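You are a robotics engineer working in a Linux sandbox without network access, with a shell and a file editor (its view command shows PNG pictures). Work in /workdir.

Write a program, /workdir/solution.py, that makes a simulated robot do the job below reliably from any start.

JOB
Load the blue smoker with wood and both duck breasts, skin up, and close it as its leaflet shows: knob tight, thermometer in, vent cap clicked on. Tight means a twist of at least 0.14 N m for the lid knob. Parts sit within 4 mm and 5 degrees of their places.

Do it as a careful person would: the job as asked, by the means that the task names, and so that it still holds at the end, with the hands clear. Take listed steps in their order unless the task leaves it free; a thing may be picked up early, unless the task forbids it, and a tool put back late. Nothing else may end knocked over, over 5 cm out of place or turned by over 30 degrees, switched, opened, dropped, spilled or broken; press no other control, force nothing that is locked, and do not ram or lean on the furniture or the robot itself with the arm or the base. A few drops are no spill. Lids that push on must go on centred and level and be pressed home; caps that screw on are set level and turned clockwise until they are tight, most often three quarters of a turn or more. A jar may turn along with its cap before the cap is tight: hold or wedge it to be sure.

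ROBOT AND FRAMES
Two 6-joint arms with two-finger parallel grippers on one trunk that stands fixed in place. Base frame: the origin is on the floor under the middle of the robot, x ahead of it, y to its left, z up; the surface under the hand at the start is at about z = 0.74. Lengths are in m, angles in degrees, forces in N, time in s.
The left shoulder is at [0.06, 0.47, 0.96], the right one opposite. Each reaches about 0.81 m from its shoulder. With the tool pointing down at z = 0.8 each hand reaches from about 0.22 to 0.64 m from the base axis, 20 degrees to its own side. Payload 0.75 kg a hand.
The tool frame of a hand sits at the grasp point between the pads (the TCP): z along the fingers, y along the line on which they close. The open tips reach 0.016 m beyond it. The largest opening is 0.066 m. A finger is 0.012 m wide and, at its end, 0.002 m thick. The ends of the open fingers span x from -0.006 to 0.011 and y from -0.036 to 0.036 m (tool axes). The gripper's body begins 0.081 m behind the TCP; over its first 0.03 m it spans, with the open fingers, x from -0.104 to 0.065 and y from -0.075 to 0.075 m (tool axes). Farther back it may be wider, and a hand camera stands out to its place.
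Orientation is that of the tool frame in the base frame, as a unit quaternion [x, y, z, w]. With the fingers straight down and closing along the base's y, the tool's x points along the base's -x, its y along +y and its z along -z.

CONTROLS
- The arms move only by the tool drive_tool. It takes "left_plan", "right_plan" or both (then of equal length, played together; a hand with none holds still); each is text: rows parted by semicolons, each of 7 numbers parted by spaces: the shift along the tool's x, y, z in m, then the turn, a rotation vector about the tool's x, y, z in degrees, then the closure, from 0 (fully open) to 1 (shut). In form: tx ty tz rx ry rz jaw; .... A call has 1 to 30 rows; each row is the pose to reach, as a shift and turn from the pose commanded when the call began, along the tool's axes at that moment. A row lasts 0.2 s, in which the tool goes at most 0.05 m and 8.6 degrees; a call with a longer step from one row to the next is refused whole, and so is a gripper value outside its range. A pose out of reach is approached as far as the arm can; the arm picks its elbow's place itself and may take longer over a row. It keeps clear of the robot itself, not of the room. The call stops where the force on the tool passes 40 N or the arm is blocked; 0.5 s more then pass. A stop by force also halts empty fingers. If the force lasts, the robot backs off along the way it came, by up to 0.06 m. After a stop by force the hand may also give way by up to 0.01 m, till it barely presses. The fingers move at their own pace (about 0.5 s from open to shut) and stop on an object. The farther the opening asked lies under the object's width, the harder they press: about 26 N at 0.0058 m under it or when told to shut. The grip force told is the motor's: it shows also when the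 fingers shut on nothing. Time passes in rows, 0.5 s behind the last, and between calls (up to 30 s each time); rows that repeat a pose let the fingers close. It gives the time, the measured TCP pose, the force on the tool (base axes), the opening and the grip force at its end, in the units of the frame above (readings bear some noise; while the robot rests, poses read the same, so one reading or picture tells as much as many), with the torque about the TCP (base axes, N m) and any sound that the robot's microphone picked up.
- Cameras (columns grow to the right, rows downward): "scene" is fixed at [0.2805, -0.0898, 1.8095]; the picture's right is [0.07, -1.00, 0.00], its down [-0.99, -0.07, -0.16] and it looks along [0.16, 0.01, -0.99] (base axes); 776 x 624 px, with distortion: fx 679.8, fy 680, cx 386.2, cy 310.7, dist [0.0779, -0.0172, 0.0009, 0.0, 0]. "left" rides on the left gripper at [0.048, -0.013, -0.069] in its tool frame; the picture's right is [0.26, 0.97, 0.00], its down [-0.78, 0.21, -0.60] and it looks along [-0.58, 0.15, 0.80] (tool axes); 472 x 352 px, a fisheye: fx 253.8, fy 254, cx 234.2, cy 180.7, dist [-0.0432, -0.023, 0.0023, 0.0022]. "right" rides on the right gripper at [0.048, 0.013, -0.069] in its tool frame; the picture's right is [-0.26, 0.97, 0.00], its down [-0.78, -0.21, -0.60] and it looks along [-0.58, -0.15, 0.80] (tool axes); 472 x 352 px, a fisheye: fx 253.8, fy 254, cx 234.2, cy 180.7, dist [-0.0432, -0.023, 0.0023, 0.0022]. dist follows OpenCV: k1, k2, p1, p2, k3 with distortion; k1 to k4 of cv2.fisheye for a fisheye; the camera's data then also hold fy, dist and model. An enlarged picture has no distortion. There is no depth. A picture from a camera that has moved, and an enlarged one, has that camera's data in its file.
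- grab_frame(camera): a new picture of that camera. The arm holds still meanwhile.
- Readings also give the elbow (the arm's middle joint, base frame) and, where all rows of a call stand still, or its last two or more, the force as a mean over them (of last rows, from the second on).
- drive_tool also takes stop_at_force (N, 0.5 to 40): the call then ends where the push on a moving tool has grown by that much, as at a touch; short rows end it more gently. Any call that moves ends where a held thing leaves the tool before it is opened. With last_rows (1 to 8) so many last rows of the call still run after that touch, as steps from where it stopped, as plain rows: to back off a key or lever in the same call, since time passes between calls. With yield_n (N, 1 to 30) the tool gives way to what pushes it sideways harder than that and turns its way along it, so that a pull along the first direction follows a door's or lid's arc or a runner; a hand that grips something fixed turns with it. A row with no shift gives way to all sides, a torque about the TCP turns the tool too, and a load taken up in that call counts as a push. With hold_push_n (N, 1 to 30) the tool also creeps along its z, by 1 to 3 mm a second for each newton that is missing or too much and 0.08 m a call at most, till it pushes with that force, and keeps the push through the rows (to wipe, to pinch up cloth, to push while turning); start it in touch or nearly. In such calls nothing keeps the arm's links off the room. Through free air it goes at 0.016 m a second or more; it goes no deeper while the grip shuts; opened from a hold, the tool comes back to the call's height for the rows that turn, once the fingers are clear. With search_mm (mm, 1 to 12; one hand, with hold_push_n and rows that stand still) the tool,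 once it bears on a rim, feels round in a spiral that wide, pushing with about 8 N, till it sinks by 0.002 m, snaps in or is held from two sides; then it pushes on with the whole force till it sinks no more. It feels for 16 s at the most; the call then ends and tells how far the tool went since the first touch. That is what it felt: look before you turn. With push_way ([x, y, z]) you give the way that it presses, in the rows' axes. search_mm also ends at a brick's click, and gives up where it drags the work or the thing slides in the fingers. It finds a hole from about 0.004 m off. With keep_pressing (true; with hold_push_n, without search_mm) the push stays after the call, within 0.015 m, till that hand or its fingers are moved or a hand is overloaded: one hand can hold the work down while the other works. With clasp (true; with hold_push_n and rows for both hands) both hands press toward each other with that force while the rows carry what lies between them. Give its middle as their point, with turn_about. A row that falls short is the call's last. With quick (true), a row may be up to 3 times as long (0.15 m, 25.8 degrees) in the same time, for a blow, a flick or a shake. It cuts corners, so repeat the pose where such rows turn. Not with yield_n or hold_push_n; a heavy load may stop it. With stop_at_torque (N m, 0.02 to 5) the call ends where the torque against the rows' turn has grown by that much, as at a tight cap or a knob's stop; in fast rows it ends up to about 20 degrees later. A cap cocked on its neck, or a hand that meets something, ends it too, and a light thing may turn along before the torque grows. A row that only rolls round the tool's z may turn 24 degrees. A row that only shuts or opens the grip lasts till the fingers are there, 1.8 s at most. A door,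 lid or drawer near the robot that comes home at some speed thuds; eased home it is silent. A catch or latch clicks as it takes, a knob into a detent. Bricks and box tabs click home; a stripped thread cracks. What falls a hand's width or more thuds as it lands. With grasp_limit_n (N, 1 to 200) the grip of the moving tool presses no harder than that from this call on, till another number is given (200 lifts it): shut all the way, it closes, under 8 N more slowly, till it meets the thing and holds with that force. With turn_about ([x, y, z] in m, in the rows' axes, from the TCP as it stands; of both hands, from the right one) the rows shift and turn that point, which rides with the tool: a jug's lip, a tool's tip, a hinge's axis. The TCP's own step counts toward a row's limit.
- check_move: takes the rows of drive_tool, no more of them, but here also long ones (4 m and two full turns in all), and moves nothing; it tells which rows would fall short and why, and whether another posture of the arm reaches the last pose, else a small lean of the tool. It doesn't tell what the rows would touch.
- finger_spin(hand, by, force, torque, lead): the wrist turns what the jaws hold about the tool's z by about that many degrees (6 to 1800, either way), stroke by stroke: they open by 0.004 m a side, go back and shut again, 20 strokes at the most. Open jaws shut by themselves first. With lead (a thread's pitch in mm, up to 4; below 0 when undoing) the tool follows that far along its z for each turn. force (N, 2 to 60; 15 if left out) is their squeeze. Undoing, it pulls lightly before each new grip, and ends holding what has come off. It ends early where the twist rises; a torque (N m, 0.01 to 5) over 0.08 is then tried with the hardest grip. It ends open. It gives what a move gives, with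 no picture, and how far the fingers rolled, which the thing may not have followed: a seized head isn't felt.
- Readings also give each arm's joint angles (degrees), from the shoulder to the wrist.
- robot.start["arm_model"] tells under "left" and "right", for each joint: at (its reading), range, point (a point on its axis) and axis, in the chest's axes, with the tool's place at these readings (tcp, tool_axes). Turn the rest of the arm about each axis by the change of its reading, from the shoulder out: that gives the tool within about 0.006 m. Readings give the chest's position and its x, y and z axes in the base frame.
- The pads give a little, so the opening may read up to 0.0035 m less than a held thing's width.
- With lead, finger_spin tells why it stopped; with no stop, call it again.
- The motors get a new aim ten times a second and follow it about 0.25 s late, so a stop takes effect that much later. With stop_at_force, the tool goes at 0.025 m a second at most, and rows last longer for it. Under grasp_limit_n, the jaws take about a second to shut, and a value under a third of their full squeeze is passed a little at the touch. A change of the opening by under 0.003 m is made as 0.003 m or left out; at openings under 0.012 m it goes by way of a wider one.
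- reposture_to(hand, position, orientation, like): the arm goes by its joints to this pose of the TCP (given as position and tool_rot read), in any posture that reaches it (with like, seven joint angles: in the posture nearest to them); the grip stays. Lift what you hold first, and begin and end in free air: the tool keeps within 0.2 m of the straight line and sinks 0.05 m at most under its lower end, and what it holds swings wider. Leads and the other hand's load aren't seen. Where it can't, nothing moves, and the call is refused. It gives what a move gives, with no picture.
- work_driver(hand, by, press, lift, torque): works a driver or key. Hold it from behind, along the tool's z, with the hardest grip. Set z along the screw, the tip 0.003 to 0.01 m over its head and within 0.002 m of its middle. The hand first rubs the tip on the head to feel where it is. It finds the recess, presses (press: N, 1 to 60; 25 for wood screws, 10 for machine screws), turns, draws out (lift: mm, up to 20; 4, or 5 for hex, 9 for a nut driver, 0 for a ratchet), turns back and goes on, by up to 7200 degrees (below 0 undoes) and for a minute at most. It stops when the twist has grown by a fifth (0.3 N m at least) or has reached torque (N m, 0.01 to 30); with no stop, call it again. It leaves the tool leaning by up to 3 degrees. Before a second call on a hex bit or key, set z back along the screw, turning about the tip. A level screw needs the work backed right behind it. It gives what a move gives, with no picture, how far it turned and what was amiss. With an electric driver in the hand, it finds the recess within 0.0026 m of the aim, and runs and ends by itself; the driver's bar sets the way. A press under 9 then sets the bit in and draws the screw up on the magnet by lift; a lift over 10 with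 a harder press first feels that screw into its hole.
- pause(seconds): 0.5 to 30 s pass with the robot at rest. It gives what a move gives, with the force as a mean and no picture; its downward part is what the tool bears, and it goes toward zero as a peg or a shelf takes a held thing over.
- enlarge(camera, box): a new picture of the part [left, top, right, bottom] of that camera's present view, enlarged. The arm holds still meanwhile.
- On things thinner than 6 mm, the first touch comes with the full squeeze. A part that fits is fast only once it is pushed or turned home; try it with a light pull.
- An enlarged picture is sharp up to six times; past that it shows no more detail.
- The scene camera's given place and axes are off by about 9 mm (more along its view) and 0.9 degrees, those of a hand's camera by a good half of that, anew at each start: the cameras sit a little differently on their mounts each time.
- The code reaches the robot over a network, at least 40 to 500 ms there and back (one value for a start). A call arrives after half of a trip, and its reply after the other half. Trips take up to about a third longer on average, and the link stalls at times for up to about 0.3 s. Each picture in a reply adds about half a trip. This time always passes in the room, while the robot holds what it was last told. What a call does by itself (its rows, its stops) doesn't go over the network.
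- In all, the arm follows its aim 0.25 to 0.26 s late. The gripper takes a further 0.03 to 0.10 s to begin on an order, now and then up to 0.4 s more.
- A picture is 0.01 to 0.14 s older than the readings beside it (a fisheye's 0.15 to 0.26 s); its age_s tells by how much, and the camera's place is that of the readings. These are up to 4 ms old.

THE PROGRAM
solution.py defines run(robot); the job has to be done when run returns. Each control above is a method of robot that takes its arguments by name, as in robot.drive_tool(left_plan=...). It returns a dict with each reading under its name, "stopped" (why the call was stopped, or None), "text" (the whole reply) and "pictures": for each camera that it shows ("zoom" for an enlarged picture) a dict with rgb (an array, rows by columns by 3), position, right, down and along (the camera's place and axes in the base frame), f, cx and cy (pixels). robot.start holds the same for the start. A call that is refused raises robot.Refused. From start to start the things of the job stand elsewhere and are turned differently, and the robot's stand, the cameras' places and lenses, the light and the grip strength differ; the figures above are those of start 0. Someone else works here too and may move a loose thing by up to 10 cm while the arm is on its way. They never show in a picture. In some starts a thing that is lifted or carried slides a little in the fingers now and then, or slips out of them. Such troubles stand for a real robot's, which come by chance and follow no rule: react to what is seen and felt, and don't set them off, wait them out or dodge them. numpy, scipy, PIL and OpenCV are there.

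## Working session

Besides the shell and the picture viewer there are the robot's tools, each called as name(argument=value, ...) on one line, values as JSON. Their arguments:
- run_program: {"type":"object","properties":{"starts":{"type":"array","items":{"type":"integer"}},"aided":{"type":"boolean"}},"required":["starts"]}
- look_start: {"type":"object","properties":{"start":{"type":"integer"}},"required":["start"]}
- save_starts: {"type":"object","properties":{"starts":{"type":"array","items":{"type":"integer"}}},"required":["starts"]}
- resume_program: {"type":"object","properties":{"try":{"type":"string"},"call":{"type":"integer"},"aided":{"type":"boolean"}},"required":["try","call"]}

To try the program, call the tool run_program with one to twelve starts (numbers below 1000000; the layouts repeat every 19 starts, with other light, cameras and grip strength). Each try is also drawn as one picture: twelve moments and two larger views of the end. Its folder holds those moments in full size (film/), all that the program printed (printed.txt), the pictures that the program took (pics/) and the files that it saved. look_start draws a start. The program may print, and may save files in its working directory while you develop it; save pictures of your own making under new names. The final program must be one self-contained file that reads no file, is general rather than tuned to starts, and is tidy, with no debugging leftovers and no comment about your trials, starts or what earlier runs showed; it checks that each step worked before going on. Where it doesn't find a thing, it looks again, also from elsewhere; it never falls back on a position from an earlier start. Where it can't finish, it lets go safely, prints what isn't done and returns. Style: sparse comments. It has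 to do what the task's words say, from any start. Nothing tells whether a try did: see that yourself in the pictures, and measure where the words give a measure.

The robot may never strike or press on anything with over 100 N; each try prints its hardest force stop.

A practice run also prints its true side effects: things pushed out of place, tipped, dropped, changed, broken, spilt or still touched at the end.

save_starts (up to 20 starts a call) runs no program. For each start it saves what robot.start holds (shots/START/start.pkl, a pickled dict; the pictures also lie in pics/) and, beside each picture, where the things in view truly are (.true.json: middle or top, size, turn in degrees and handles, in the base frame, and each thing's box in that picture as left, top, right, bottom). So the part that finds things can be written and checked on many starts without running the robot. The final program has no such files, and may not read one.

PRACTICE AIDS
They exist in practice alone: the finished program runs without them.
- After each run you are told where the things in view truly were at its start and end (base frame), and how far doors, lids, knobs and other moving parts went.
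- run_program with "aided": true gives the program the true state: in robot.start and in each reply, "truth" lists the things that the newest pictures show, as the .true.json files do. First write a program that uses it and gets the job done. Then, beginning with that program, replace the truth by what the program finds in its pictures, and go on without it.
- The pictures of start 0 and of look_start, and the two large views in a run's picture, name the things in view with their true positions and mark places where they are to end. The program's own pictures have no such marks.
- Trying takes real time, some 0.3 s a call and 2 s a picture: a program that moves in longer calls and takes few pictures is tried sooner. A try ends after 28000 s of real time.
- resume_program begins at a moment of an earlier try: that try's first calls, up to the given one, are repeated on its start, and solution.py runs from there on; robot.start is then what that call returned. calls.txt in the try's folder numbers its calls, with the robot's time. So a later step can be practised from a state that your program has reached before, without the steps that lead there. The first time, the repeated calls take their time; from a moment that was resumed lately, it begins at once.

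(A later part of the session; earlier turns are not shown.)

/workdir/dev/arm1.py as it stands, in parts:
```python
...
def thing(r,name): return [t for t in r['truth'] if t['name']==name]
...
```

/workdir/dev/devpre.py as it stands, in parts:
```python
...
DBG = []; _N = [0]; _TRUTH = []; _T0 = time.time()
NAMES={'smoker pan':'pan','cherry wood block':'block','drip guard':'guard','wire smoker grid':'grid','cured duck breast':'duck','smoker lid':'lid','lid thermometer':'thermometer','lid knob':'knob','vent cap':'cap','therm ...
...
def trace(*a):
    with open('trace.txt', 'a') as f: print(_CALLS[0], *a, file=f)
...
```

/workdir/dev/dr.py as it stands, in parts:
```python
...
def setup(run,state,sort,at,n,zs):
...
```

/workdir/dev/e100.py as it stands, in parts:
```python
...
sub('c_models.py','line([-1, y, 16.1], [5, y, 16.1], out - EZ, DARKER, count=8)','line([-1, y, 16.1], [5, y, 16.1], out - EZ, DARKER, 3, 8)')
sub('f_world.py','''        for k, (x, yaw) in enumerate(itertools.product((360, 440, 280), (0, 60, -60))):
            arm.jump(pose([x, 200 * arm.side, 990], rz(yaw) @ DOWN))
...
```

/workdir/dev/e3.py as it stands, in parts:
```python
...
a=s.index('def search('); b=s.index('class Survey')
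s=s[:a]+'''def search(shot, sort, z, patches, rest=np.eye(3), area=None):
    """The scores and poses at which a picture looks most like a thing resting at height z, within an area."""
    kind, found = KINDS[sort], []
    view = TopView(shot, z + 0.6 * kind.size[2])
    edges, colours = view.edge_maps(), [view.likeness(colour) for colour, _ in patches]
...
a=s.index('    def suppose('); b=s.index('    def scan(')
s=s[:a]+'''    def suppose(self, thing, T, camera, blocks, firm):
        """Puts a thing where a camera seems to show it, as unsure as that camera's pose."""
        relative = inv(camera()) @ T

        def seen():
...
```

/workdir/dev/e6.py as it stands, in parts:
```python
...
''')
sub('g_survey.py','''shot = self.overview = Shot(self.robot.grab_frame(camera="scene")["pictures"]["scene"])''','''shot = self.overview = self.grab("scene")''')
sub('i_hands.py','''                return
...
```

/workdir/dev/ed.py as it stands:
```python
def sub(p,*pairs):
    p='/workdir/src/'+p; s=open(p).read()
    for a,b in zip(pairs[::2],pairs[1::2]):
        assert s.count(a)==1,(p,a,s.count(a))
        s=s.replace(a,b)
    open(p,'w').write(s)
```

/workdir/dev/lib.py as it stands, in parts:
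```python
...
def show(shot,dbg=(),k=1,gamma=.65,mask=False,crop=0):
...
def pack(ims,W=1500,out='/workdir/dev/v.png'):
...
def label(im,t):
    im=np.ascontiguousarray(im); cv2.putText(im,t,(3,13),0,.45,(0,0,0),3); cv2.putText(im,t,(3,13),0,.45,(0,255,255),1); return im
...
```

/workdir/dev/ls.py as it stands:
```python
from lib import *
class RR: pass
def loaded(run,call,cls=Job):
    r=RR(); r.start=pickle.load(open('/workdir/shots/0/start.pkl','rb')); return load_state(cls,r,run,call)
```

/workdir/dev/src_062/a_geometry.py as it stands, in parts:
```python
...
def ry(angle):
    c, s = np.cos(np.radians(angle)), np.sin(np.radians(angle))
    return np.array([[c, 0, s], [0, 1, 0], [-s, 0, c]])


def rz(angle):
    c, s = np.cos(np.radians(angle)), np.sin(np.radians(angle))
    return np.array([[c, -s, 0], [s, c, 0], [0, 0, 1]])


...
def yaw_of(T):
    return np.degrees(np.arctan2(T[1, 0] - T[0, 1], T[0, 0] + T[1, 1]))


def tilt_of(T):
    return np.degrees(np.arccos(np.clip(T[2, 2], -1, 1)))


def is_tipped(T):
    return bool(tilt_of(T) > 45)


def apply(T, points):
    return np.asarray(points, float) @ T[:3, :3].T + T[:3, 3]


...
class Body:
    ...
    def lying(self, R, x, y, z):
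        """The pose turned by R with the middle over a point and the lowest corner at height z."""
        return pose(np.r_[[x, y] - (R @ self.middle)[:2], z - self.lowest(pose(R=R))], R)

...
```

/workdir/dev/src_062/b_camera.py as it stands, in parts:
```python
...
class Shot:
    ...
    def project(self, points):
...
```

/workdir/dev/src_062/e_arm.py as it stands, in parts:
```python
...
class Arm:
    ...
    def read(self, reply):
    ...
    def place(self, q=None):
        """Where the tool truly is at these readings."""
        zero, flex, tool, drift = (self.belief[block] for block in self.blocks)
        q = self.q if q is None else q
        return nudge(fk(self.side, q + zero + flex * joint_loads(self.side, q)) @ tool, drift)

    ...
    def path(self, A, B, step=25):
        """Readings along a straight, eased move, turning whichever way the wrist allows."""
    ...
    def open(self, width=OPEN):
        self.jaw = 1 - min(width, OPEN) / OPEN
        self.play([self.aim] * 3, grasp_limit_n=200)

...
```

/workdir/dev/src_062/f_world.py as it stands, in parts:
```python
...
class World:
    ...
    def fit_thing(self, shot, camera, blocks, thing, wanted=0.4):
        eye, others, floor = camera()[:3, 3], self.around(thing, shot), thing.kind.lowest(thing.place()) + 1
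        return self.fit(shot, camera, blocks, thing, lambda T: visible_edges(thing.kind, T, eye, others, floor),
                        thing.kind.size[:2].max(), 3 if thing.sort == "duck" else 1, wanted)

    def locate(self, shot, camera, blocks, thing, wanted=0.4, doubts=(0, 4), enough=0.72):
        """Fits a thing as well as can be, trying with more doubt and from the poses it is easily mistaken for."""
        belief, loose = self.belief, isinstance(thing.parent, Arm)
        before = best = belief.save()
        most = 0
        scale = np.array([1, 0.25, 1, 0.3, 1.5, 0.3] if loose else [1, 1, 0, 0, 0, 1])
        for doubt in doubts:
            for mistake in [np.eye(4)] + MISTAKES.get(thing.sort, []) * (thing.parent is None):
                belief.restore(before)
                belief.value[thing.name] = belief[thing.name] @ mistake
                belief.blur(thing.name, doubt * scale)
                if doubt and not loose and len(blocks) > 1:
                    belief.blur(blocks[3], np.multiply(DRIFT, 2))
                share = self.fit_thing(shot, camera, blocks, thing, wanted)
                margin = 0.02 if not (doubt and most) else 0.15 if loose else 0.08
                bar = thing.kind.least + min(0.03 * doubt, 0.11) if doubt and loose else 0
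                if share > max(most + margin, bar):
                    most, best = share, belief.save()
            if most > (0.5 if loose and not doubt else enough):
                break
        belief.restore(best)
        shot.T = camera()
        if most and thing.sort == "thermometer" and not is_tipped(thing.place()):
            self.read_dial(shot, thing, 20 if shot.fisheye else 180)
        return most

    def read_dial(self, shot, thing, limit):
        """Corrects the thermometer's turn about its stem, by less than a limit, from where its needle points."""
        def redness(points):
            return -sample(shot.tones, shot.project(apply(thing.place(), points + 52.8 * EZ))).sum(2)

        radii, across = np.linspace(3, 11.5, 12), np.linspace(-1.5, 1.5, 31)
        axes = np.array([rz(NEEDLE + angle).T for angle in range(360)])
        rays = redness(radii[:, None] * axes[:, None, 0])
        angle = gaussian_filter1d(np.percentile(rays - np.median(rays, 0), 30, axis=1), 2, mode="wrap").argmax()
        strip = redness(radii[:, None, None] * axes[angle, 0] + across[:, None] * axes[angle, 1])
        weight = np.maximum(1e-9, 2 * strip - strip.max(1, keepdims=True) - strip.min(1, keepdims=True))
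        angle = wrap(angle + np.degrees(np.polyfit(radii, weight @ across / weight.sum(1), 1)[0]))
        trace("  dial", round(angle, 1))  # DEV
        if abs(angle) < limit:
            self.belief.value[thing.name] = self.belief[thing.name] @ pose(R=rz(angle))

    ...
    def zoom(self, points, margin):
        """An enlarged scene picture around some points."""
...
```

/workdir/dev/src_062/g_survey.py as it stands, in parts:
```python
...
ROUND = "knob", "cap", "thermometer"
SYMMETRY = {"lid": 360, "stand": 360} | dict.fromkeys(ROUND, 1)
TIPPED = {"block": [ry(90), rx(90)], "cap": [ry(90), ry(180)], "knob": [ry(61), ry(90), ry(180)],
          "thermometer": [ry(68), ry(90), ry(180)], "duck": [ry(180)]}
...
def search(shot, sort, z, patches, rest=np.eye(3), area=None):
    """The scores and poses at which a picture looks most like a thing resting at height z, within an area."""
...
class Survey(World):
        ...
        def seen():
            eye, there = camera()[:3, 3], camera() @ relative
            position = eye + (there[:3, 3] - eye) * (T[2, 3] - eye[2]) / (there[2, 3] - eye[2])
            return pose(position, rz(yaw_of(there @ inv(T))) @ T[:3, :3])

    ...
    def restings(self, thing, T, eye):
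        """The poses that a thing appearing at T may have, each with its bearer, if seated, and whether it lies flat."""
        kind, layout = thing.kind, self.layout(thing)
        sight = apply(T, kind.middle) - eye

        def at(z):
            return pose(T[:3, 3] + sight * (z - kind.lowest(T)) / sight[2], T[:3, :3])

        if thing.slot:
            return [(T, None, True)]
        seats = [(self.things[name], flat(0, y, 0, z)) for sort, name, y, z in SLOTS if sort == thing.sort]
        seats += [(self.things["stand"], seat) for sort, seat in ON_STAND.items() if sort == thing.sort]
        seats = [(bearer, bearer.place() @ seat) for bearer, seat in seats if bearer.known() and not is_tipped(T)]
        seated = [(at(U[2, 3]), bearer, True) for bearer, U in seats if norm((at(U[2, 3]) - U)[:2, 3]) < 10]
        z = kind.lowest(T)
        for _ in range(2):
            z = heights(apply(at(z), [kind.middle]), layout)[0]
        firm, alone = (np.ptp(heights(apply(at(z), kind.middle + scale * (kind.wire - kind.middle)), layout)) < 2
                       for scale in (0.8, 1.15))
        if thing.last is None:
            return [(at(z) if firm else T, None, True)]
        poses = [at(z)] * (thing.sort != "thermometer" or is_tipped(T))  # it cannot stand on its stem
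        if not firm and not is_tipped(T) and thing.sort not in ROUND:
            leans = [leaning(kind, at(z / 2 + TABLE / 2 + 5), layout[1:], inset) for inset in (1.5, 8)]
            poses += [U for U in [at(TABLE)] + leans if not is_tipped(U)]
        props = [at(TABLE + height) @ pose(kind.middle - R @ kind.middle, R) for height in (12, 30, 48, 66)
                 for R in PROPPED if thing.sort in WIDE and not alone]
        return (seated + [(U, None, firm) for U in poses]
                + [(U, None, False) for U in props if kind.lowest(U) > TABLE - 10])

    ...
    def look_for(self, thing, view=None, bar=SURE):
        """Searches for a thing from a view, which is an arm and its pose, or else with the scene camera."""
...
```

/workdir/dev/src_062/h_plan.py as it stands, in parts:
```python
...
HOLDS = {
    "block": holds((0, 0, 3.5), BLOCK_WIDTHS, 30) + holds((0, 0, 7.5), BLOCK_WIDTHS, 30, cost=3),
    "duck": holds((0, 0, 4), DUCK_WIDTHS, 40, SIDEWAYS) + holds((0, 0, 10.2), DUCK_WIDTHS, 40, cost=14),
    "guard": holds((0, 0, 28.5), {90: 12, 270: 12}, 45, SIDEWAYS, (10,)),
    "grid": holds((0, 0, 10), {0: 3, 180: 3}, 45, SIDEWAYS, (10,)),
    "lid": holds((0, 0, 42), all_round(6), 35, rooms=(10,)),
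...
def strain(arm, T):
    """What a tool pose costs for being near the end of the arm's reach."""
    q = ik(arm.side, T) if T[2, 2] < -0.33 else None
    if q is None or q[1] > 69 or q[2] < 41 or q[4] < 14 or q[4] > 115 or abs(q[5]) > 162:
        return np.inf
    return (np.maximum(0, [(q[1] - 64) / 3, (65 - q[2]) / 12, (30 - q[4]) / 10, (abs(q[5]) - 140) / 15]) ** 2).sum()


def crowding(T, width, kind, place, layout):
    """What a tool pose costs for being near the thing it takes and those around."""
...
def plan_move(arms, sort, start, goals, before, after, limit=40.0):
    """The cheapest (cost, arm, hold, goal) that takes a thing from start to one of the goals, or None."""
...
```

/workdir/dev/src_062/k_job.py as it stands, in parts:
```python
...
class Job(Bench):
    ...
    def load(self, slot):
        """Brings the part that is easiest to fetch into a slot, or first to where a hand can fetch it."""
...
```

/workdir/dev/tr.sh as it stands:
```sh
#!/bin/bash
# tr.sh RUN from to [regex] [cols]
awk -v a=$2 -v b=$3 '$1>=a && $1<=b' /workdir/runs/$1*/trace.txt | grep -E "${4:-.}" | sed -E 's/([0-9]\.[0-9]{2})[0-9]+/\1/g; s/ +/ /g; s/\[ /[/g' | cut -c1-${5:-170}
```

```bash
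cd /workdir/dev; cat > t207.py <<'E'
from ls import *
j=loaded('062_start207',1400)
st,pan=j.things['stand'],j.things['pan']
print('home',j.home[:3,3],yaw_of(j.home),'here',st.place()[:3,3],yaw_of(st.place()),tilt_of(st.place()),st.parent, 'pan',pan.place()[:3,3],yaw_of(pan.place()))
for t in j.things.values(): print(t.name,t.found,t.parent and t.parent.name,t.place()[:3,3],t.slot)
here,layout,home=st.place(),j.layout(st),j.home
print(plan_move(j.arms,'stand',here,[here],layout,layout,80))
for arm in j.arms:
  for h in HOLDS['stand']:
    print(arm.name,h.note,round(h.cost,1),round(strain(arm,here@h.T),1),round(crowding(here@h.T,h.opening,st.kind,here,layout),1)) if strain(arm,here@h.T)<np.inf and h.cost<3 else 0
E
python3 t207.py; ./tr.sh 062_start207 0 331 "GRASP|!!!|STATE|AUDIT stand" 150; tail -5 /workdir/runs/062_start207/printed.txt
```

```text
home [439.25 -66.71 739.93] -99.67267352982208 here [243.49  39.43 738.12] -94.08297569723294 0.5769912185361712 None pan [292.31 -99.97 740.1 ] -89.16930683494328
lid True None [292.52 -99.88 795.12] ('lid', 'pan', 0, 55)
pan True lid [292.31 -99.97 740.1 ] None
stand True None [243.49  39.43 738.12] None
thermometer True lid [376.12 -98.37 808.67] ('thermometer', 'lid', 83.3, 14)
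cap True lid [ 222.87 -100.61  835.54] ('cap', 'lid', -70.1, 41.5)
guard True pan [292.82 -99.32 743.5 ] ('guard', 'pan', 0, 3.3)
grid True pan [293.79 -98.83 787.2 ] ('grid', 'pan', 0, 46.5)
board True None [352.18 124.48 739.89] None
duck 1 True pan [ 339.44 -100.63  789.38] ('duck', 'pan', 46.6, 49.5)
duck 2 True pan [ 244.19 -101.94  789.77] ('duck', 'pan', -46.6, 49.5)
knob True lid [ 293.29 -100.08  834.75] ('knob', 'lid', 0, 44)
block 1 True pan [292.68 -99.38 743.5 ] ('block', 'pan', 0, 3.3)
block 2 True pan [ 236.09 -100.29  743.66] ('block', 'pan', -56, 3.3)
block 3 True pan [348.08 -98.5  743.47] ('block', 'pan', 56, 3.3)
None
left (0, 20, 8) 1.0 0.0 inf
left (0, 20, 4.5) 2.0 0.0 inf
left (0, 15, 8) 0.6 0.0 inf
left (0, 15, 4.5) 1.6 0.0 inf
left (0, 10, 8) 0.2 0.0 inf
left (0, 10, 4.5) 1.2 0.0 inf
left (0, 5, 8) 0.1 0.0 inf
left (0, 5, 4.5) 1.1 0.0 inf
left (0, 0, 8) 0.0 0.0 inf
left (0, 0, 4.5) 1.0 0.0 inf
left (0, 5, 8) 0.1 0.0 inf
left (0, 5, 4.5) 1.1 0.0 inf
left (0, 10, 8) 0.2 0.0 inf
left (0, 10, 4.5) 1.2 0.0 inf
left (0, 15, 8) 0.6 0.0 inf
left (0, 15, 4.5) 1.6 0.0 inf
left (0, 20, 8) 1.0 0.1 inf
left (0, 20, 4.5) 2.0 0.1 inf
left (0, 25, 8) 1.6 0.7 inf
left (0, 25, 4.5) 2.6 0.7 inf
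left (0, 30, 8) 2.2 1.2 inf
left (180, 20, 8) 1.0 0.2 inf
left (180, 20, 4.5) 2.0 0.2 inf
left (180, 15, 8) 0.6 0.0 inf
left (180, 15, 4.5) 1.6 0.0 inf
left (180, 10, 8) 0.2 0.1 inf
left (180, 10, 4.5) 1.2 0.1 inf
left (180, 5, 8) 0.1 0.5 inf
left (180, 5, 4.5) 1.1 0.5 inf
left (180, 0, 8) 0.0 0.8 inf
left (180, 0, 4.5) 1.0 0.8 inf
left (180, 5, 8) 0.1 1.1 inf
left (180, 5, 4.5) 1.1 1.1 inf
left (180, 10, 8) 0.2 1.4 inf
left (180, 10, 4.5) 1.2 1.4 inf
left (180, 15, 8) 0.6 1.6 inf
left (180, 15, 4.5) 1.6 1.6 inf
left (180, 20, 8) 1.0 1.7 inf
left (180, 20, 4.5) 2.0 1.7 inf
left (180, 25, 8) 1.6 1.9 inf
left (180, 25, 4.5) 2.6 1.9 inf
left (180, 30, 8) 2.2 2.6 inf
right (0, 20, 8) 1.0 0.8 inf
right (0, 20, 4.5) 2.0 0.8 inf
right (0, 15, 8) 0.6 1.4 inf
right (0, 15, 4.5) 1.6 1.4 inf
right (0, 10, 8) 0.2 2.0 inf
right (0, 10, 4.5) 1.2 2.0 inf
right (180, 10, 8) 0.2 2.6 inf
right (180, 10, 4.5) 1.2 2.6 inf
right (180, 5, 8) 0.1 0.6 inf
right (180, 5, 4.5) 1.1 0.6 inf
right (180, 0, 8) 0.0 0.0 inf
right (180, 0, 4.5) 1.0 0.0 inf
right (180, 5, 8) 0.1 0.0 inf
right (180, 5, 4.5) 1.1 0.0 inf
right (180, 10, 8) 0.2 0.0 inf
right (180, 10, 4.5) 1.2 0.0 inf
right (180, 15, 8) 0.6 0.0 inf
right (180, 15, 4.5) 1.6 0.0 inf
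right (180, 20, 8) 1.0 0.0 inf
right (180, 20, 4.5) 2.0 0.0 inf
right (180, 25, 8) 1.6 0.3 inf
right (180, 25, 4.5) 2.6 0.3 inf
right (180, 30, 8) 2.2 1.5 inf
23 STATE [('block', 'pan', 56, 3.3)]
23 GRASP stand right (180, 5, 8) [445.7 -65.9 740. ]
38 AUDIT stand vs world err [3.2 -2.7 -0.1] yaw -0.7 tilt est 0.0 true 0 
45 AUDIT stand vs world err [2.7 2.8 -1.3] yaw -0.9 tilt est 0.4 true 0 
47 AUDIT stand vs world err [1.6 3.3 -1.7] yaw -0.9 tilt est 0.4 true 0 
56 AUDIT stand vs world err [1.8 3.8 -0.1] yaw -0.1 tilt est 0.0 true 0 
59 STATE [('block', 'pan', 56, 3.3)]
59 GRASP knob right (90, 0, 8) [381.7 -257.3 740. ]
64 !!! the knob is not where it was 
77 STATE [('block', 'pan', 56, 3.3)]
77 GRASP block 1 right (87, 5, 8) [309.6 -302.1 739.8]
104 STATE [('block', 'pan', 56, 3.3)]
104 GRASP block 2 right (177, 10, 8) [445.6 -171.5 739.9]
134 STATE [('block', 'pan', 56, 3.3)]
134 GRASP block 3 right (177, 5, 8) [366.1 -127.4 739.8]
167 STATE [('block', 'pan', 56, 3.3)]
167 GRASP guard right (90, 35, 10) [613.5 -102.3 740.1]
198 STATE [('block', 'pan', 56, 3.3)]
206 STATE [('block', 'pan', 56, 3.3)]
206 GRASP guard right (90, 5, 10) [410.7 -242.8 739.9]
238 STATE [('block', 'pan', 56, 3.3)]
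238 GRASP pan left (92, 45, 8) [611.3 71.3 739.9]
262 STATE [('block', 'pan', 56, 3.3)]
262 GRASP pan right (89, 40, 8) [599. -18.3 740. ]
288 STATE [('block', 'pan', 56, 3.3)]
288 GRASP pan right (180, 10, 7) [585.6 -100.3 740.1]
312 STATE [('block', 'pan', 56, 3.3)]
312 GRASP pan right (0, 0, 7) [343.5 -104. 740. ]
The duck is 2.7 mm and 0.4 degrees off its place.
Setback: forced drop of the lid.
The duck is 3.3 mm and 1.4 degrees off its place.
Setback: the left arm stopped: stopped in row 15 (left hand): the held thing left the tool; the commanded pose is now the measured one.
Not done: put the stand back.
```

```bash
cd /workdir; ls runs/062_start207 | grep -v -E "^shot|^state"; ls runs/062_start207/film
```

```text
calls.txt
film
film.png
moves.pkl
pics
printed.txt
solution.py
trace.txt
00_0s.png
01_96s.png
02_235s.png
03_453s.png
04_657s.png
05_918s.png
06_1122s.png
07_1312s.png
08_1502s.png
09_1697s.png
10_1877s.png
11_2014s.png
```

```bash
cd /workdir/dev; cat ed.py; ./tr.sh 062_start205 0 9999 "FORCED|!!!|FIND knob|MERIT knob|SURVEY|AUDIT knob" 170 | tail -60
```

```text
def sub(p,*pairs):
    p='/workdir/src/'+p; s=open(p).read()
    for a,b in zip(pairs[::2],pairs[1::2]):
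        assert s.count(a)==1,(p,a,s.count(a))
        s=s.replace(a,b)
    open(p,'w').write(s)
1088 FIND knob area [(0.66, array([294.5, -187.2]), 90), (0.65, array([268.8, -188.3]), 61), (0.63, array([339.8, -14. ]), 90), (0.62, array([368.2, -102. ]), 90), (0.6, 
1097 MERIT knob 0 0.33
1100 FIND knob area [(0.64, array([268.2, -197.9]), 61), (0.62, array([264.5, -197.6]), 90), (0.58, array([280., -202.]), 0), (0.54, array([288., -198.]), 180), (0.48, ar
1100 AUDIT knob vs world err [1.7 -1.9 -1.5] yaw -40.0 tilt est 179.5 true 68 
1100 MERIT knob 0.52 0.33
1143 SURVEY #504
1144 FIND knob area [(0.69, array([297.9, -191.1]), 90), (0.62, array([264.2, -197.9]), 61), (0.56, array([280., -200.]), 0), (0.56, array([280., -200.]), 180), (0.45, ar
1153 FIND knob area [(0.53, array([280., -200.]), 0), (0.23, array([660., 368.]), 0), (0.19, array([606., 384.]), 0), (0.17, array([216., -142.]), 0)]
1157 FIND knob area [(0.69, array([297.9, -191.1]), 90), (0.62, array([264.2, -197.9]), 61), (0.56, array([280., -200.]), 180), (0.53, array([646., 370.]), 61), (0.51, ar
1166 MERIT knob 0 0.33
1169 FIND knob area [(0.64, array([266.2, -206.1]), 61), (0.63, array([264.2, -202. ]), 90), (0.56, array([280., -202.]), 0), (0.52, array([288., -200.]), 180), (0.47, ar
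1169 AUDIT knob vs world err [1.5 -2.5 -1.5] yaw 82.2 tilt est 179.6 true 68 
1169 MERIT knob 0.54 0.33
1178 !!! the knob is not where it was 
1181 SURVEY #533
1182 FIND knob area [(0.69, array([297.9, -191.1]), 90), (0.62, array([264.2, -197.9]), 61), (0.56, array([280., -200.]), 0), (0.56, array([280., -200.]), 180), (0.16, ar
1187 FIND knob area [(0.53, array([280., -200.]), 0)]
1188 FIND knob area [(0.69, array([297.9, -191.1]), 90), (0.62, array([264.2, -197.9]), 61), (0.56, array([280., -200.]), 180), (0.21, array([704.2, -557.9]), 61), (0.16,
1194 MERIT knob 0 0.33
1197 FIND knob area [(0.64, array([266.2, -206.1]), 61), (0.61, array([264.2, -202. ]), 90), (0.55, array([280., -202.]), 0), (0.51, array([286., -202.]), 180), (0.22, ar
1197 AUDIT knob vs world err [1.5 -2.9 -1.5] yaw 61.9 tilt est 179.8 true 68 
1197 MERIT knob 0.48 0.33
1204 !!! the knob is not where it was 
1207 SURVEY #551
1208 FIND knob area [(0.69, array([297.9, -191.1]), 90), (0.62, array([264.2, -197.9]), 61), (0.56, array([280., -200.]), 0), (0.56, array([280., -200.]), 180), (0.17, ar
1213 FIND knob area [(0.53, array([280., -200.]), 0)]
1214 FIND knob area [(0.69, array([297.9, -191.1]), 90), (0.62, array([264.2, -197.9]), 61), (0.56, array([280., -200.]), 180), (0.21, array([704.2, -557.9]), 61), (0.17,
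1220 MERIT knob 0 0.33
1223 FIND knob area [(0.63, array([266.2, -206.1]), 61), (0.62, array([264.2, -202. ]), 90), (0.56, array([280., -202.]), 0), (0.52, array([288., -200.]), 180)]
1223 AUDIT knob vs world err [1.7 -2.4 -1.5] yaw 74.4 tilt est 179.7 true 68 
1223 MERIT knob 0.47 0.33
1230 !!! the knob is not where it was 
1240 SURVEY #569
1241 FIND knob area [(0.7, array([297.9, -191.1]), 90), (0.62, array([264.2, -197.9]), 61), (0.56, array([280., -200.]), 0), (0.56, array([280., -200.]), 180), (0.16, arr
1246 FIND knob area [(0.54, array([280., -200.]), 0)]
1247 FIND knob area [(0.69, array([297.9, -191.1]), 90), (0.62, array([264.2, -197.9]), 61), (0.56, array([280., -200.]), 180), (0.21, array([704.2, -557.9]), 61), (0.16,
1252 MERIT knob 0 0.33
1255 FIND knob area [(0.64, array([266.2, -208.1]), 61), (0.62, array([264.2, -204. ]), 90), (0.57, array([280., -204.]), 0), (0.54, array([288., -202.]), 180), (0.15, ar
1255 AUDIT knob vs world err [1.4 -4.2 -1.5] yaw -87.4 tilt est 179.7 true 68 
1255 MERIT knob 0.57 0.33
1262 !!! the knob is not where it was 
1265 SURVEY #586
1266 FIND knob area [(0.7, array([297.9, -191.1]), 90), (0.62, array([264.2, -197.9]), 61), (0.56, array([280., -200.]), 0), (0.56, array([280., -200.]), 180), (0.16, arr
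1271 FIND knob area [(0.54, array([280., -200.]), 0)]
1272 FIND knob area [(0.69, array([297.9, -191.1]), 90), (0.62, array([264.2, -197.9]), 61), (0.56, array([280., -200.]), 180), (0.21, array([704., -560.]), 61), (0.16, a
1278 MERIT knob 0 0.33
1281 FIND knob area [(0.63, array([266.2, -208.1]), 61), (0.62, array([264.2, -204. ]), 90), (0.56, array([280., -204.]), 0), (0.52, array([286., -202.]), 180)]
1281 AUDIT knob vs world err [1. -4.2 -1.5] yaw 13.5 tilt est 179.9 true 68 
1281 MERIT knob 0.54 0.33
1290 !!! the knob is not where it was 
1293 SURVEY #605
1309 AUDIT knob vs world err [-4.4 4.9 -1.3] yaw -48.0 tilt est 179.8 true 68 
1310 !!! the fingers closed to 27 mm on the knob 
1314 SURVEY #611
1315 FIND knob area [(0.67, array([290.5, -189.2]), 90), (0.64, array([266.8, -186.3]), 61), (0.5, array([280., -200.]), 0), (0.49, array([280., -200.]), 180), (0.28, arr
1323 FIND knob area [(0.47, array([280., -200.]), 0)]
1324 FIND knob area [(0.67, array([290.5, -189.2]), 90), (0.64, array([266.8, -186.3]), 61), (0.49, array([280., -200.]), 180), (0.28, array([254.2, -216. ]), 90), (0.26,
1332 AUDIT knob vs world err [-0.9 -2.2 -0.2] yaw 87.6 tilt est 88.7 true 99 
1332 MERIT knob 0.42 0.33
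1338 !!! the knob is not where it was 
```

```bash
cd /workdir/dev; cat > e1.py <<'E'
from ed import sub
sub('f_world.py',
'''            self.read_dial(shot, thing, 20 if shot.fisheye else 180)
''','''            self.read_dial(shot, thing)
''',
'''    def read_dial(self, shot, thing, limit):
        """Corrects the thermometer's turn about its stem, by less than a limit, from where its needle points."""
''','''    def read_dial(self, shot, thing):
        """Corrects the thermometer's turn about its stem from where its needle points, unless glare hides that."""
''',
'''        angle = gaussian_filter1d(np.percentile(rays - np.median(rays, 0), 30, axis=1), 2, mode="wrap").argmax()
''','''        profile = gaussian_filter1d(np.percentile(rays - np.median(rays, 0), 30, axis=1), 2, mode="wrap")
        angle = profile.argmax()
''',
'''        trace("  dial", round(angle, 1))  # DEV
        if abs(angle) < limit:
''','''        trace("  dial", round(angle, 1), "peak %.3f" % profile.max(), shot.fisheye)  # DEV
        if profile.max() > 0.012:
''')
sub('g_survey.py',
'"knob": [ry(61), ry(90), ry(180)]','"knob": [ry(66), ry(90), ry(180)]',
'''        if not firm and not is_tipped(T) and thing.sort not in ROUND:
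''','''        if thing.sort in ("knob", "cap") and 45 < tilt_of(T) < 150:  # the search hardly tells which way it points
            poses = [kind.lying(rz(a) @ T[:3, :3], *apply(at(z), kind.middle)[:2], z) for a in range(0, 360, 45)]
        if not firm and not is_tipped(T) and thing.sort not in ROUND:
''')
E
python3 e1.py; grep -n "def lying" -A8 ../src/*.py; grep -n "def heights" -A12 ../src/*.py; grep -n "def is_tipped" -A3 ../src/*.py; cat d4.py | head -40
cat > dk.py <<'E'
# dk.py RUNS sorts [-v]: replays every scene search for a tipped small thing
from dr import *
def kcases(prefixes,sorts):
    for d in sorted(sum((glob.glob(f'/workdir/runs/{p}*') for p in prefixes),[])):
        L=open(d+'/trace.txt').read().split('\n'); state=None; prev=None; seen=set()
        for i,l in enumerate(L):
            if ' STATE ' in l: state=int(l.split()[0])
            m=re.search(r'SURVEY #(\d+)',l)
            if m:
                n=int(m.group(1)); zs=[]; sought=set()
                for k in L[i+1:]:
                    if 'SURVEY' in k or ' STATE ' in k: break
                    z=re.search(r'zoom #(\d+)',k)
                    if z: zs.append(int(z.group(1)))
                    if ' FIND ' in k: sought.add(k.split()[2])
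                if prev and sought&set(sorts):
                    try: tr=pickle.load(open(d+'/shot%03d.pkl'%n,'rb'))['truth']
                    except FileNotFoundError: tr=[]
                    for t in tr:
                        so=NAMES.get(t['name']); key=(so,round(t['centre'][0],2),round(t['centre'][1],2),round(t['tilt']/5))
                        if so in sought and so in sorts and key not in seen and (t['tilt']>30 or '-a' in sys.argv):
                            seen.add(key); yield d.split('/')[-1],state,so,None,(prev,n),zs
                if os.path.exists(d+'/shot%03d.pkl'%n): prev=n
if __name__=='__main__':
    A=[a for a in sys.argv[1:] if a[0]!='-']; VERB[0]='-v' in sys.argv; ims=[]
    for c in kcases(A[0].split(','),A[1].split(',')):
        j,s,th,tr=setup(*c); t0=time.time()
        m=j.look_for(th); e=apply(th.place(),th.kind.middle)-np.array(tr['centre'])*1000
        ok=th.found and norm(e[:2])<7 and abs(tilt_of(th.place())-tr['tilt'])<15
        print('ok ' if ok else 'BAD',c[0],c[2],c[4],'merit %.2f'%m,th.found,'err',e,'tilt %.0f true'%tilt_of(th.place()),tr['tilt'],'head %.0f'%np.degrees(np.arctan2(th.place()[1,2],th.place()[0,2])),tr['yaw'],'%.0fs'%(time.time()-t0),flush=True)
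        DBG.clear()
        if th.found and '-p' in sys.argv:
            z=j.zoom(apply(th.place(),th.kind.wire),0); j.fit_thing(z,j.scene_camera,['scene'],th,2); ims.append(label(show(z,DBG,240/z.size.max()),c[0][-3:]+c[2])); DBG.clear()
    if ims: pack(ims)
E
time python3 dk.py 03,04,05,06 knob,cap,thermometer -p
```

```text
../src/a_geometry.py:142:    def lying(self, R, x, y, z):
../src/a_geometry.py-143-        """The pose turned by R with the middle over a point and the lowest corner at height z."""
../src/a_geometry.py-144-        return pose(np.r_[[x, y] - (R @ self.middle)[:2], z - self.lowest(pose(R=R))], R)
../src/a_geometry.py-145-
../src/a_geometry.py-146-    def gap_to(self, points, far):
../src/a_geometry.py-147-        points = points[((points > self.low - far) & (points < self.high + far)).all(1)]
../src/a_geometry.py-148-        return min([far] + [solid.gap(points).min() for solid in self.solids if len(points)])
../src/a_geometry.py-149-
../src/a_geometry.py-150-    def gap(self, T, other, U, far=30):
../src/a_geometry.py:158:def heights(points, layout):
../src/a_geometry.py-159-    """The height of the topmost surface over some points of the table; layout lists (body, pose)."""
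../src/a_geometry.py-160-    eye, points = np.r_[points[0, :2], 1e5], np.c_[points[:, :2], np.full(len(points), TABLE)]
../src/a_geometry.py-161-    hits = [solid.crossing(apply(inv(T), eye), apply(inv(T), points), 0) for body, T in layout for solid in body.solids]
../src/a_geometry.py-162-    return eye[2] + np.minimum(1, np.min(hits, 0)) * (TABLE - eye[2])
../src/a_geometry.py-163-
../src/a_geometry.py-164-
../src/a_geometry.py-165-def box(xs, ys, zs):
../src/a_geometry.py-166-    return Solid(list(itertools.product(xs, ys, zs)))
../src/a_geometry.py-167-
../src/a_geometry.py-168-
../src/a_geometry.py-169-def slab(a, b, z0, z1):
../src/a_geometry.py-170-    return box((-a, a), (-b, b), (z0, z1))
../src/a_geometry.py:74:def is_tipped(T):
../src/a_geometry.py-75-    return bool(tilt_of(T) > 45)
../src/a_geometry.py-76-
../src/a_geometry.py-77-
from sv import *
import re
rows=[]
for d in sorted(glob.glob('/workdir/runs/059*')+glob.glob('/workdir/runs/06[12]*')):
    n=None; run=d.split('/')[-1]
    for l in open(d+'/trace.txt'):
        m=re.search(r'(look \w+|zoom|SURVEY) #(\d+)',l)
        if m: n=int(m.group(2))
        if '  dial' in l:
            try: s=load(run,n)
            except IndexError: continue
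            tr=[t for t in s.d['truth'] if NAMES.get(t['name'])=='thermometer']
            if not tr: continue
            T=s.d['state']['thermometer'][1]
            if norm(T[:2,3]-np.array(tr[0]['centre'][:2])*1000)>25: continue
            red=lambda p: -sample(s.tones,s.project(apply(T,p+52.8*EZ))).sum(2)
            radii=np.linspace(3,11.5,12); axes=np.array([rz(NEEDLE+a).T for a in range(360)])
            rays=red(radii[:,None]*axes[:,None,0]); prof=gaussian_filter1d(np.percentile(rays-np.median(rays,0),30,axis=1),2,mode='wrap'); a=prof.argmax()
            far=abs(wrap(np.arange(360)-a))>25
            rows.append((run[-3:],n,s.fisheye,prof.max(),prof[far].max(),wrap(yaw_of(T)+a-tr[0]['yaw'])))
pickle.dump(rows,open('dial_rows.pkl','wb'))
for fe in (True,False):
    R=[r for r in rows if r[2]==fe]; good=np.array([r[3:5] for r in R if abs(r[5])<8])
    print('fisheye',fe,len(R),'good pct',np.percentile(good[:,0],[0,1,3,10,50,90]),'ratio',np.percentile(good[:,1]/good[:,0],[50,90,97,100]))
    for r in R:
        if abs(r[5])>=8: print('  bad',r[0],r[1],'%.3f %.3f %.0f'%r[3:])
BAD 037_start108 knob (35, 41) merit 0.47 True err [7.47 4.95 2.15] tilt 91 true 65 head -26 -161.0 3s
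ok  037_start110 thermometer (268, 275) merit 0.45 True err [-1.96  2.35 -0.77] tilt 179 true 180 head -75 58.0 4s
ok  037_start114 thermometer (234, 241) merit 0.47 True err [-2.4  -4.28 -0.1 ] tilt 179 true 180 head -136 -126.0 2s
ok  039_start110 thermometer (1, 29) merit 0.45 True err [-1.84  2.31 -0.77] tilt 179 true 180 head -83 58.0 2s
ok  039_start110 thermometer (29, 47) merit 0.35 True err [-2.55  0.89 -0.36] tilt 68 true 68 head -42 30.0 5sTraceback (most recent call last):
  File "/workdir/dev/dk.py", line 26, in <module>
    for c in kcases(A[0].split(','),A[1].split(',')):
             ~~~~~~^^^^^^^^^^^^^^^^^^^^^^^^^^^^^^^^^
  File "/workdir/dev/dk.py", line 5, in kcases
    L=open(d+'/trace.txt').read().split('\n'); state=None; prev=None; seen=set()
      ~~~~^^^^^^^^^^^^^^^^
FileNotFoundError: [Errno 2] No such file or directory: '/workdir/runs/043_start123/trace.txt'

real	0m17.347s
user	0m21.435s
sys	0m0.564s
```

```bash
cd /workdir/dev; time python3 dk.py 037,044,045,046,047,048,049,05,06 knob,cap -p
```

```text
BAD 037_start108 knob (35, 41) merit 0.47 True err [7.47 4.95 2.15] tilt 91 true 65 head -26 -161.0 4s
BAD 062_start201 cap (1, 27) merit 0.70 True err [-3.89 -7.55 -0.26] tilt 92 true 90 head -164 105.0 2s
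ok  062_start205 knob (127, 143) merit 0.40 True err [ 0.34 -2.19  0.2 ] tilt 69 true 68 head -149 -59.0 9s
ok  062_start205 knob (605, 611) merit 0.36 True err [-0.66 -2.03 -0.17] tilt 89 true 99 head -136 -43.0 7s
ok  062_start207 knob (383, 391) merit 0.44 True err [-3.71 -1.35  0.33] tilt 68 true 65 head -71 66.0 2s
BAD 062_start210 knob (415, 503) merit 0.32 False err [10.   10.   25.23] tilt 0 true 65 head 0 -99.0 9s
real	0m35.504s
user	0m51.925s
sys	0m0.940s
```

View /workdir/dev/v.png

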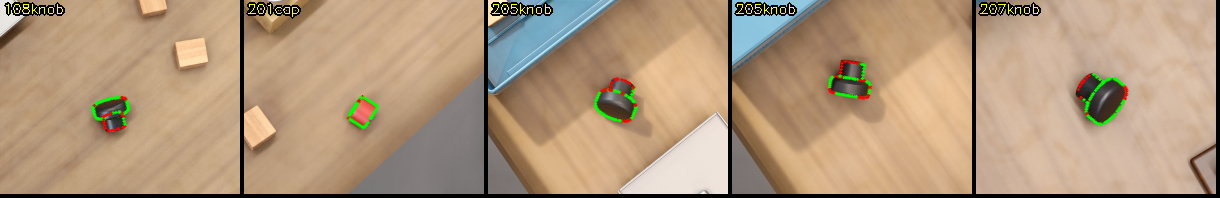

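```bash
cd /workdir/dev; cat > k1.py <<'E'
from dk import *
ims=[]
for c in kcases('037,062'.split(','),['knob']):
    j,s,th,tr=setup(*c)
    m=j.look_for(th,bar=0.2); DBG.clear()
    z=j.zoom(apply(th.place(),th.kind.wire),0); print(c[0],th.found,j.fit_thing(z,j.scene_camera,['scene'],th,2),tilt_of(th.place()),tr['tilt'],tr['centre'],tr.get('foot_top_z'),th.place()[:3,3])
    u=z.project(apply(th.place(),th.kind.middle)[None])[0]; k=280/(z.lens['f']/1050*60)
    for D in (DBG,[]):
        im=show(z,D,k); x,y=(u*k).astype(int); im=cv2.copyMakeBorder(im,140,140,140,140,0)[y:y+280,x:x+280]; ims.append(im)
    DBG.clear()
pack(ims[::2]+ims[1::2])
E
python3 k1.py; grep -n "def pack" -A14 lib.py; grep -n "def show" -A12 lib.py
```

```text
037_start108 True 0.6811540371535693 91.4721594420453 65 [0.36, -0.039, 0.755] [0.728, 0.782] [355.14 -27.97 757.5 ]
062_start205 True 0.653833199265598 68.92001921691258 68 [0.283, -0.2, 0.755] [0.731, 0.78] [ 294.29 -195.5   750.25]
062_start205 True 0.5785525125700332 88.64124220958185 99 [0.281, -0.198, 0.758] [0.735, 0.781] [ 290.15 -190.4   757.51]
062_start207 True 0.7500860026275036 68.39451659319815 65 [0.383, -0.271, 0.755] [0.728, 0.782] [ 375.12 -260.26  750.27]
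062_start210 True 0.5596979035001889 91.18991907115256 65 [0.278, -0.469, 0.755] [0.728, 0.782] [ 261.83 -450.06  783.95]
24:def pack(ims,W=1500,out='/workdir/dev/v.png'):
25-    rows=[];cur=[]
26-    for i in ims:
27-        if cur and sum(x.shape[1]+4 for x in cur)+i.shape[1]>W: rows.append(cur);cur=[]
28-        cur.append(i)
29-    rows.append(cur); o=[]
30-    for r in rows:
31-        H=max(x.shape[0] for x in r); o.append(np.hstack([np.pad(x,((0,H+4-x.shape[0]),(0,4),(0,0))) for x in r]))
32-    W=max(m.shape[1] for m in o); cv2.imwrite(out,np.vstack([np.pad(m,((0,0),(0,W-m.shape[1]),(0,0))) for m in o]))
33-def label(im,t):
34-    im=np.ascontiguousarray(im); cv2.putText(im,t,(3,13),0,.45,(0,0,0),3); cv2.putText(im,t,(3,13),0,.45,(0,255,255),1); return im
35-exec(open('/workdir/dev/devpre.py').read())
36-VERB=[0]; np.set_printoptions(precision=2)
37-def trace(*a):
38-    if VERB[0]: print(*a)
13:def show(shot,dbg=(),k=1,gamma=.65,mask=False,crop=0):
14-    im=(255*(shot.lens['rgb'][:,:,::-1]/255)**gamma).astype('u1')
15-    if mask: im[shot.free==0]=im[shot.free==0]//2+np.array([60,0,60],'u1')
16-    im=cv2.resize(im,None,fx=k,fy=k,interpolation=cv2.INTER_CUBIC if k>1 else cv2.INTER_AREA); U=[]
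17-    for s,u,w in dbg:
18-        if s is not shot: continue
19-        U.append(u)
20-        for x,a in zip(u,w): cv2.circle(im,(int((x[0]+.5)*k*8-4),int((x[1]+.5)*k*8-4)),8,(0,255,0) if a>.3 else (0,0,255),-1,cv2.LINE_AA,3)
21-    if crop and U:
22-        U=np.vstack(U)*k; lo=np.maximum(0,U.min(0)-crop).astype(int); hi=(U.max(0)+crop).astype(int); im=im[lo[1]:hi[1],lo[0]:hi[0]]
23-    return im
24-def pack(ims,W=1500,out='/workdir/dev/v.png'):
25-    rows=[];cur=[]
```

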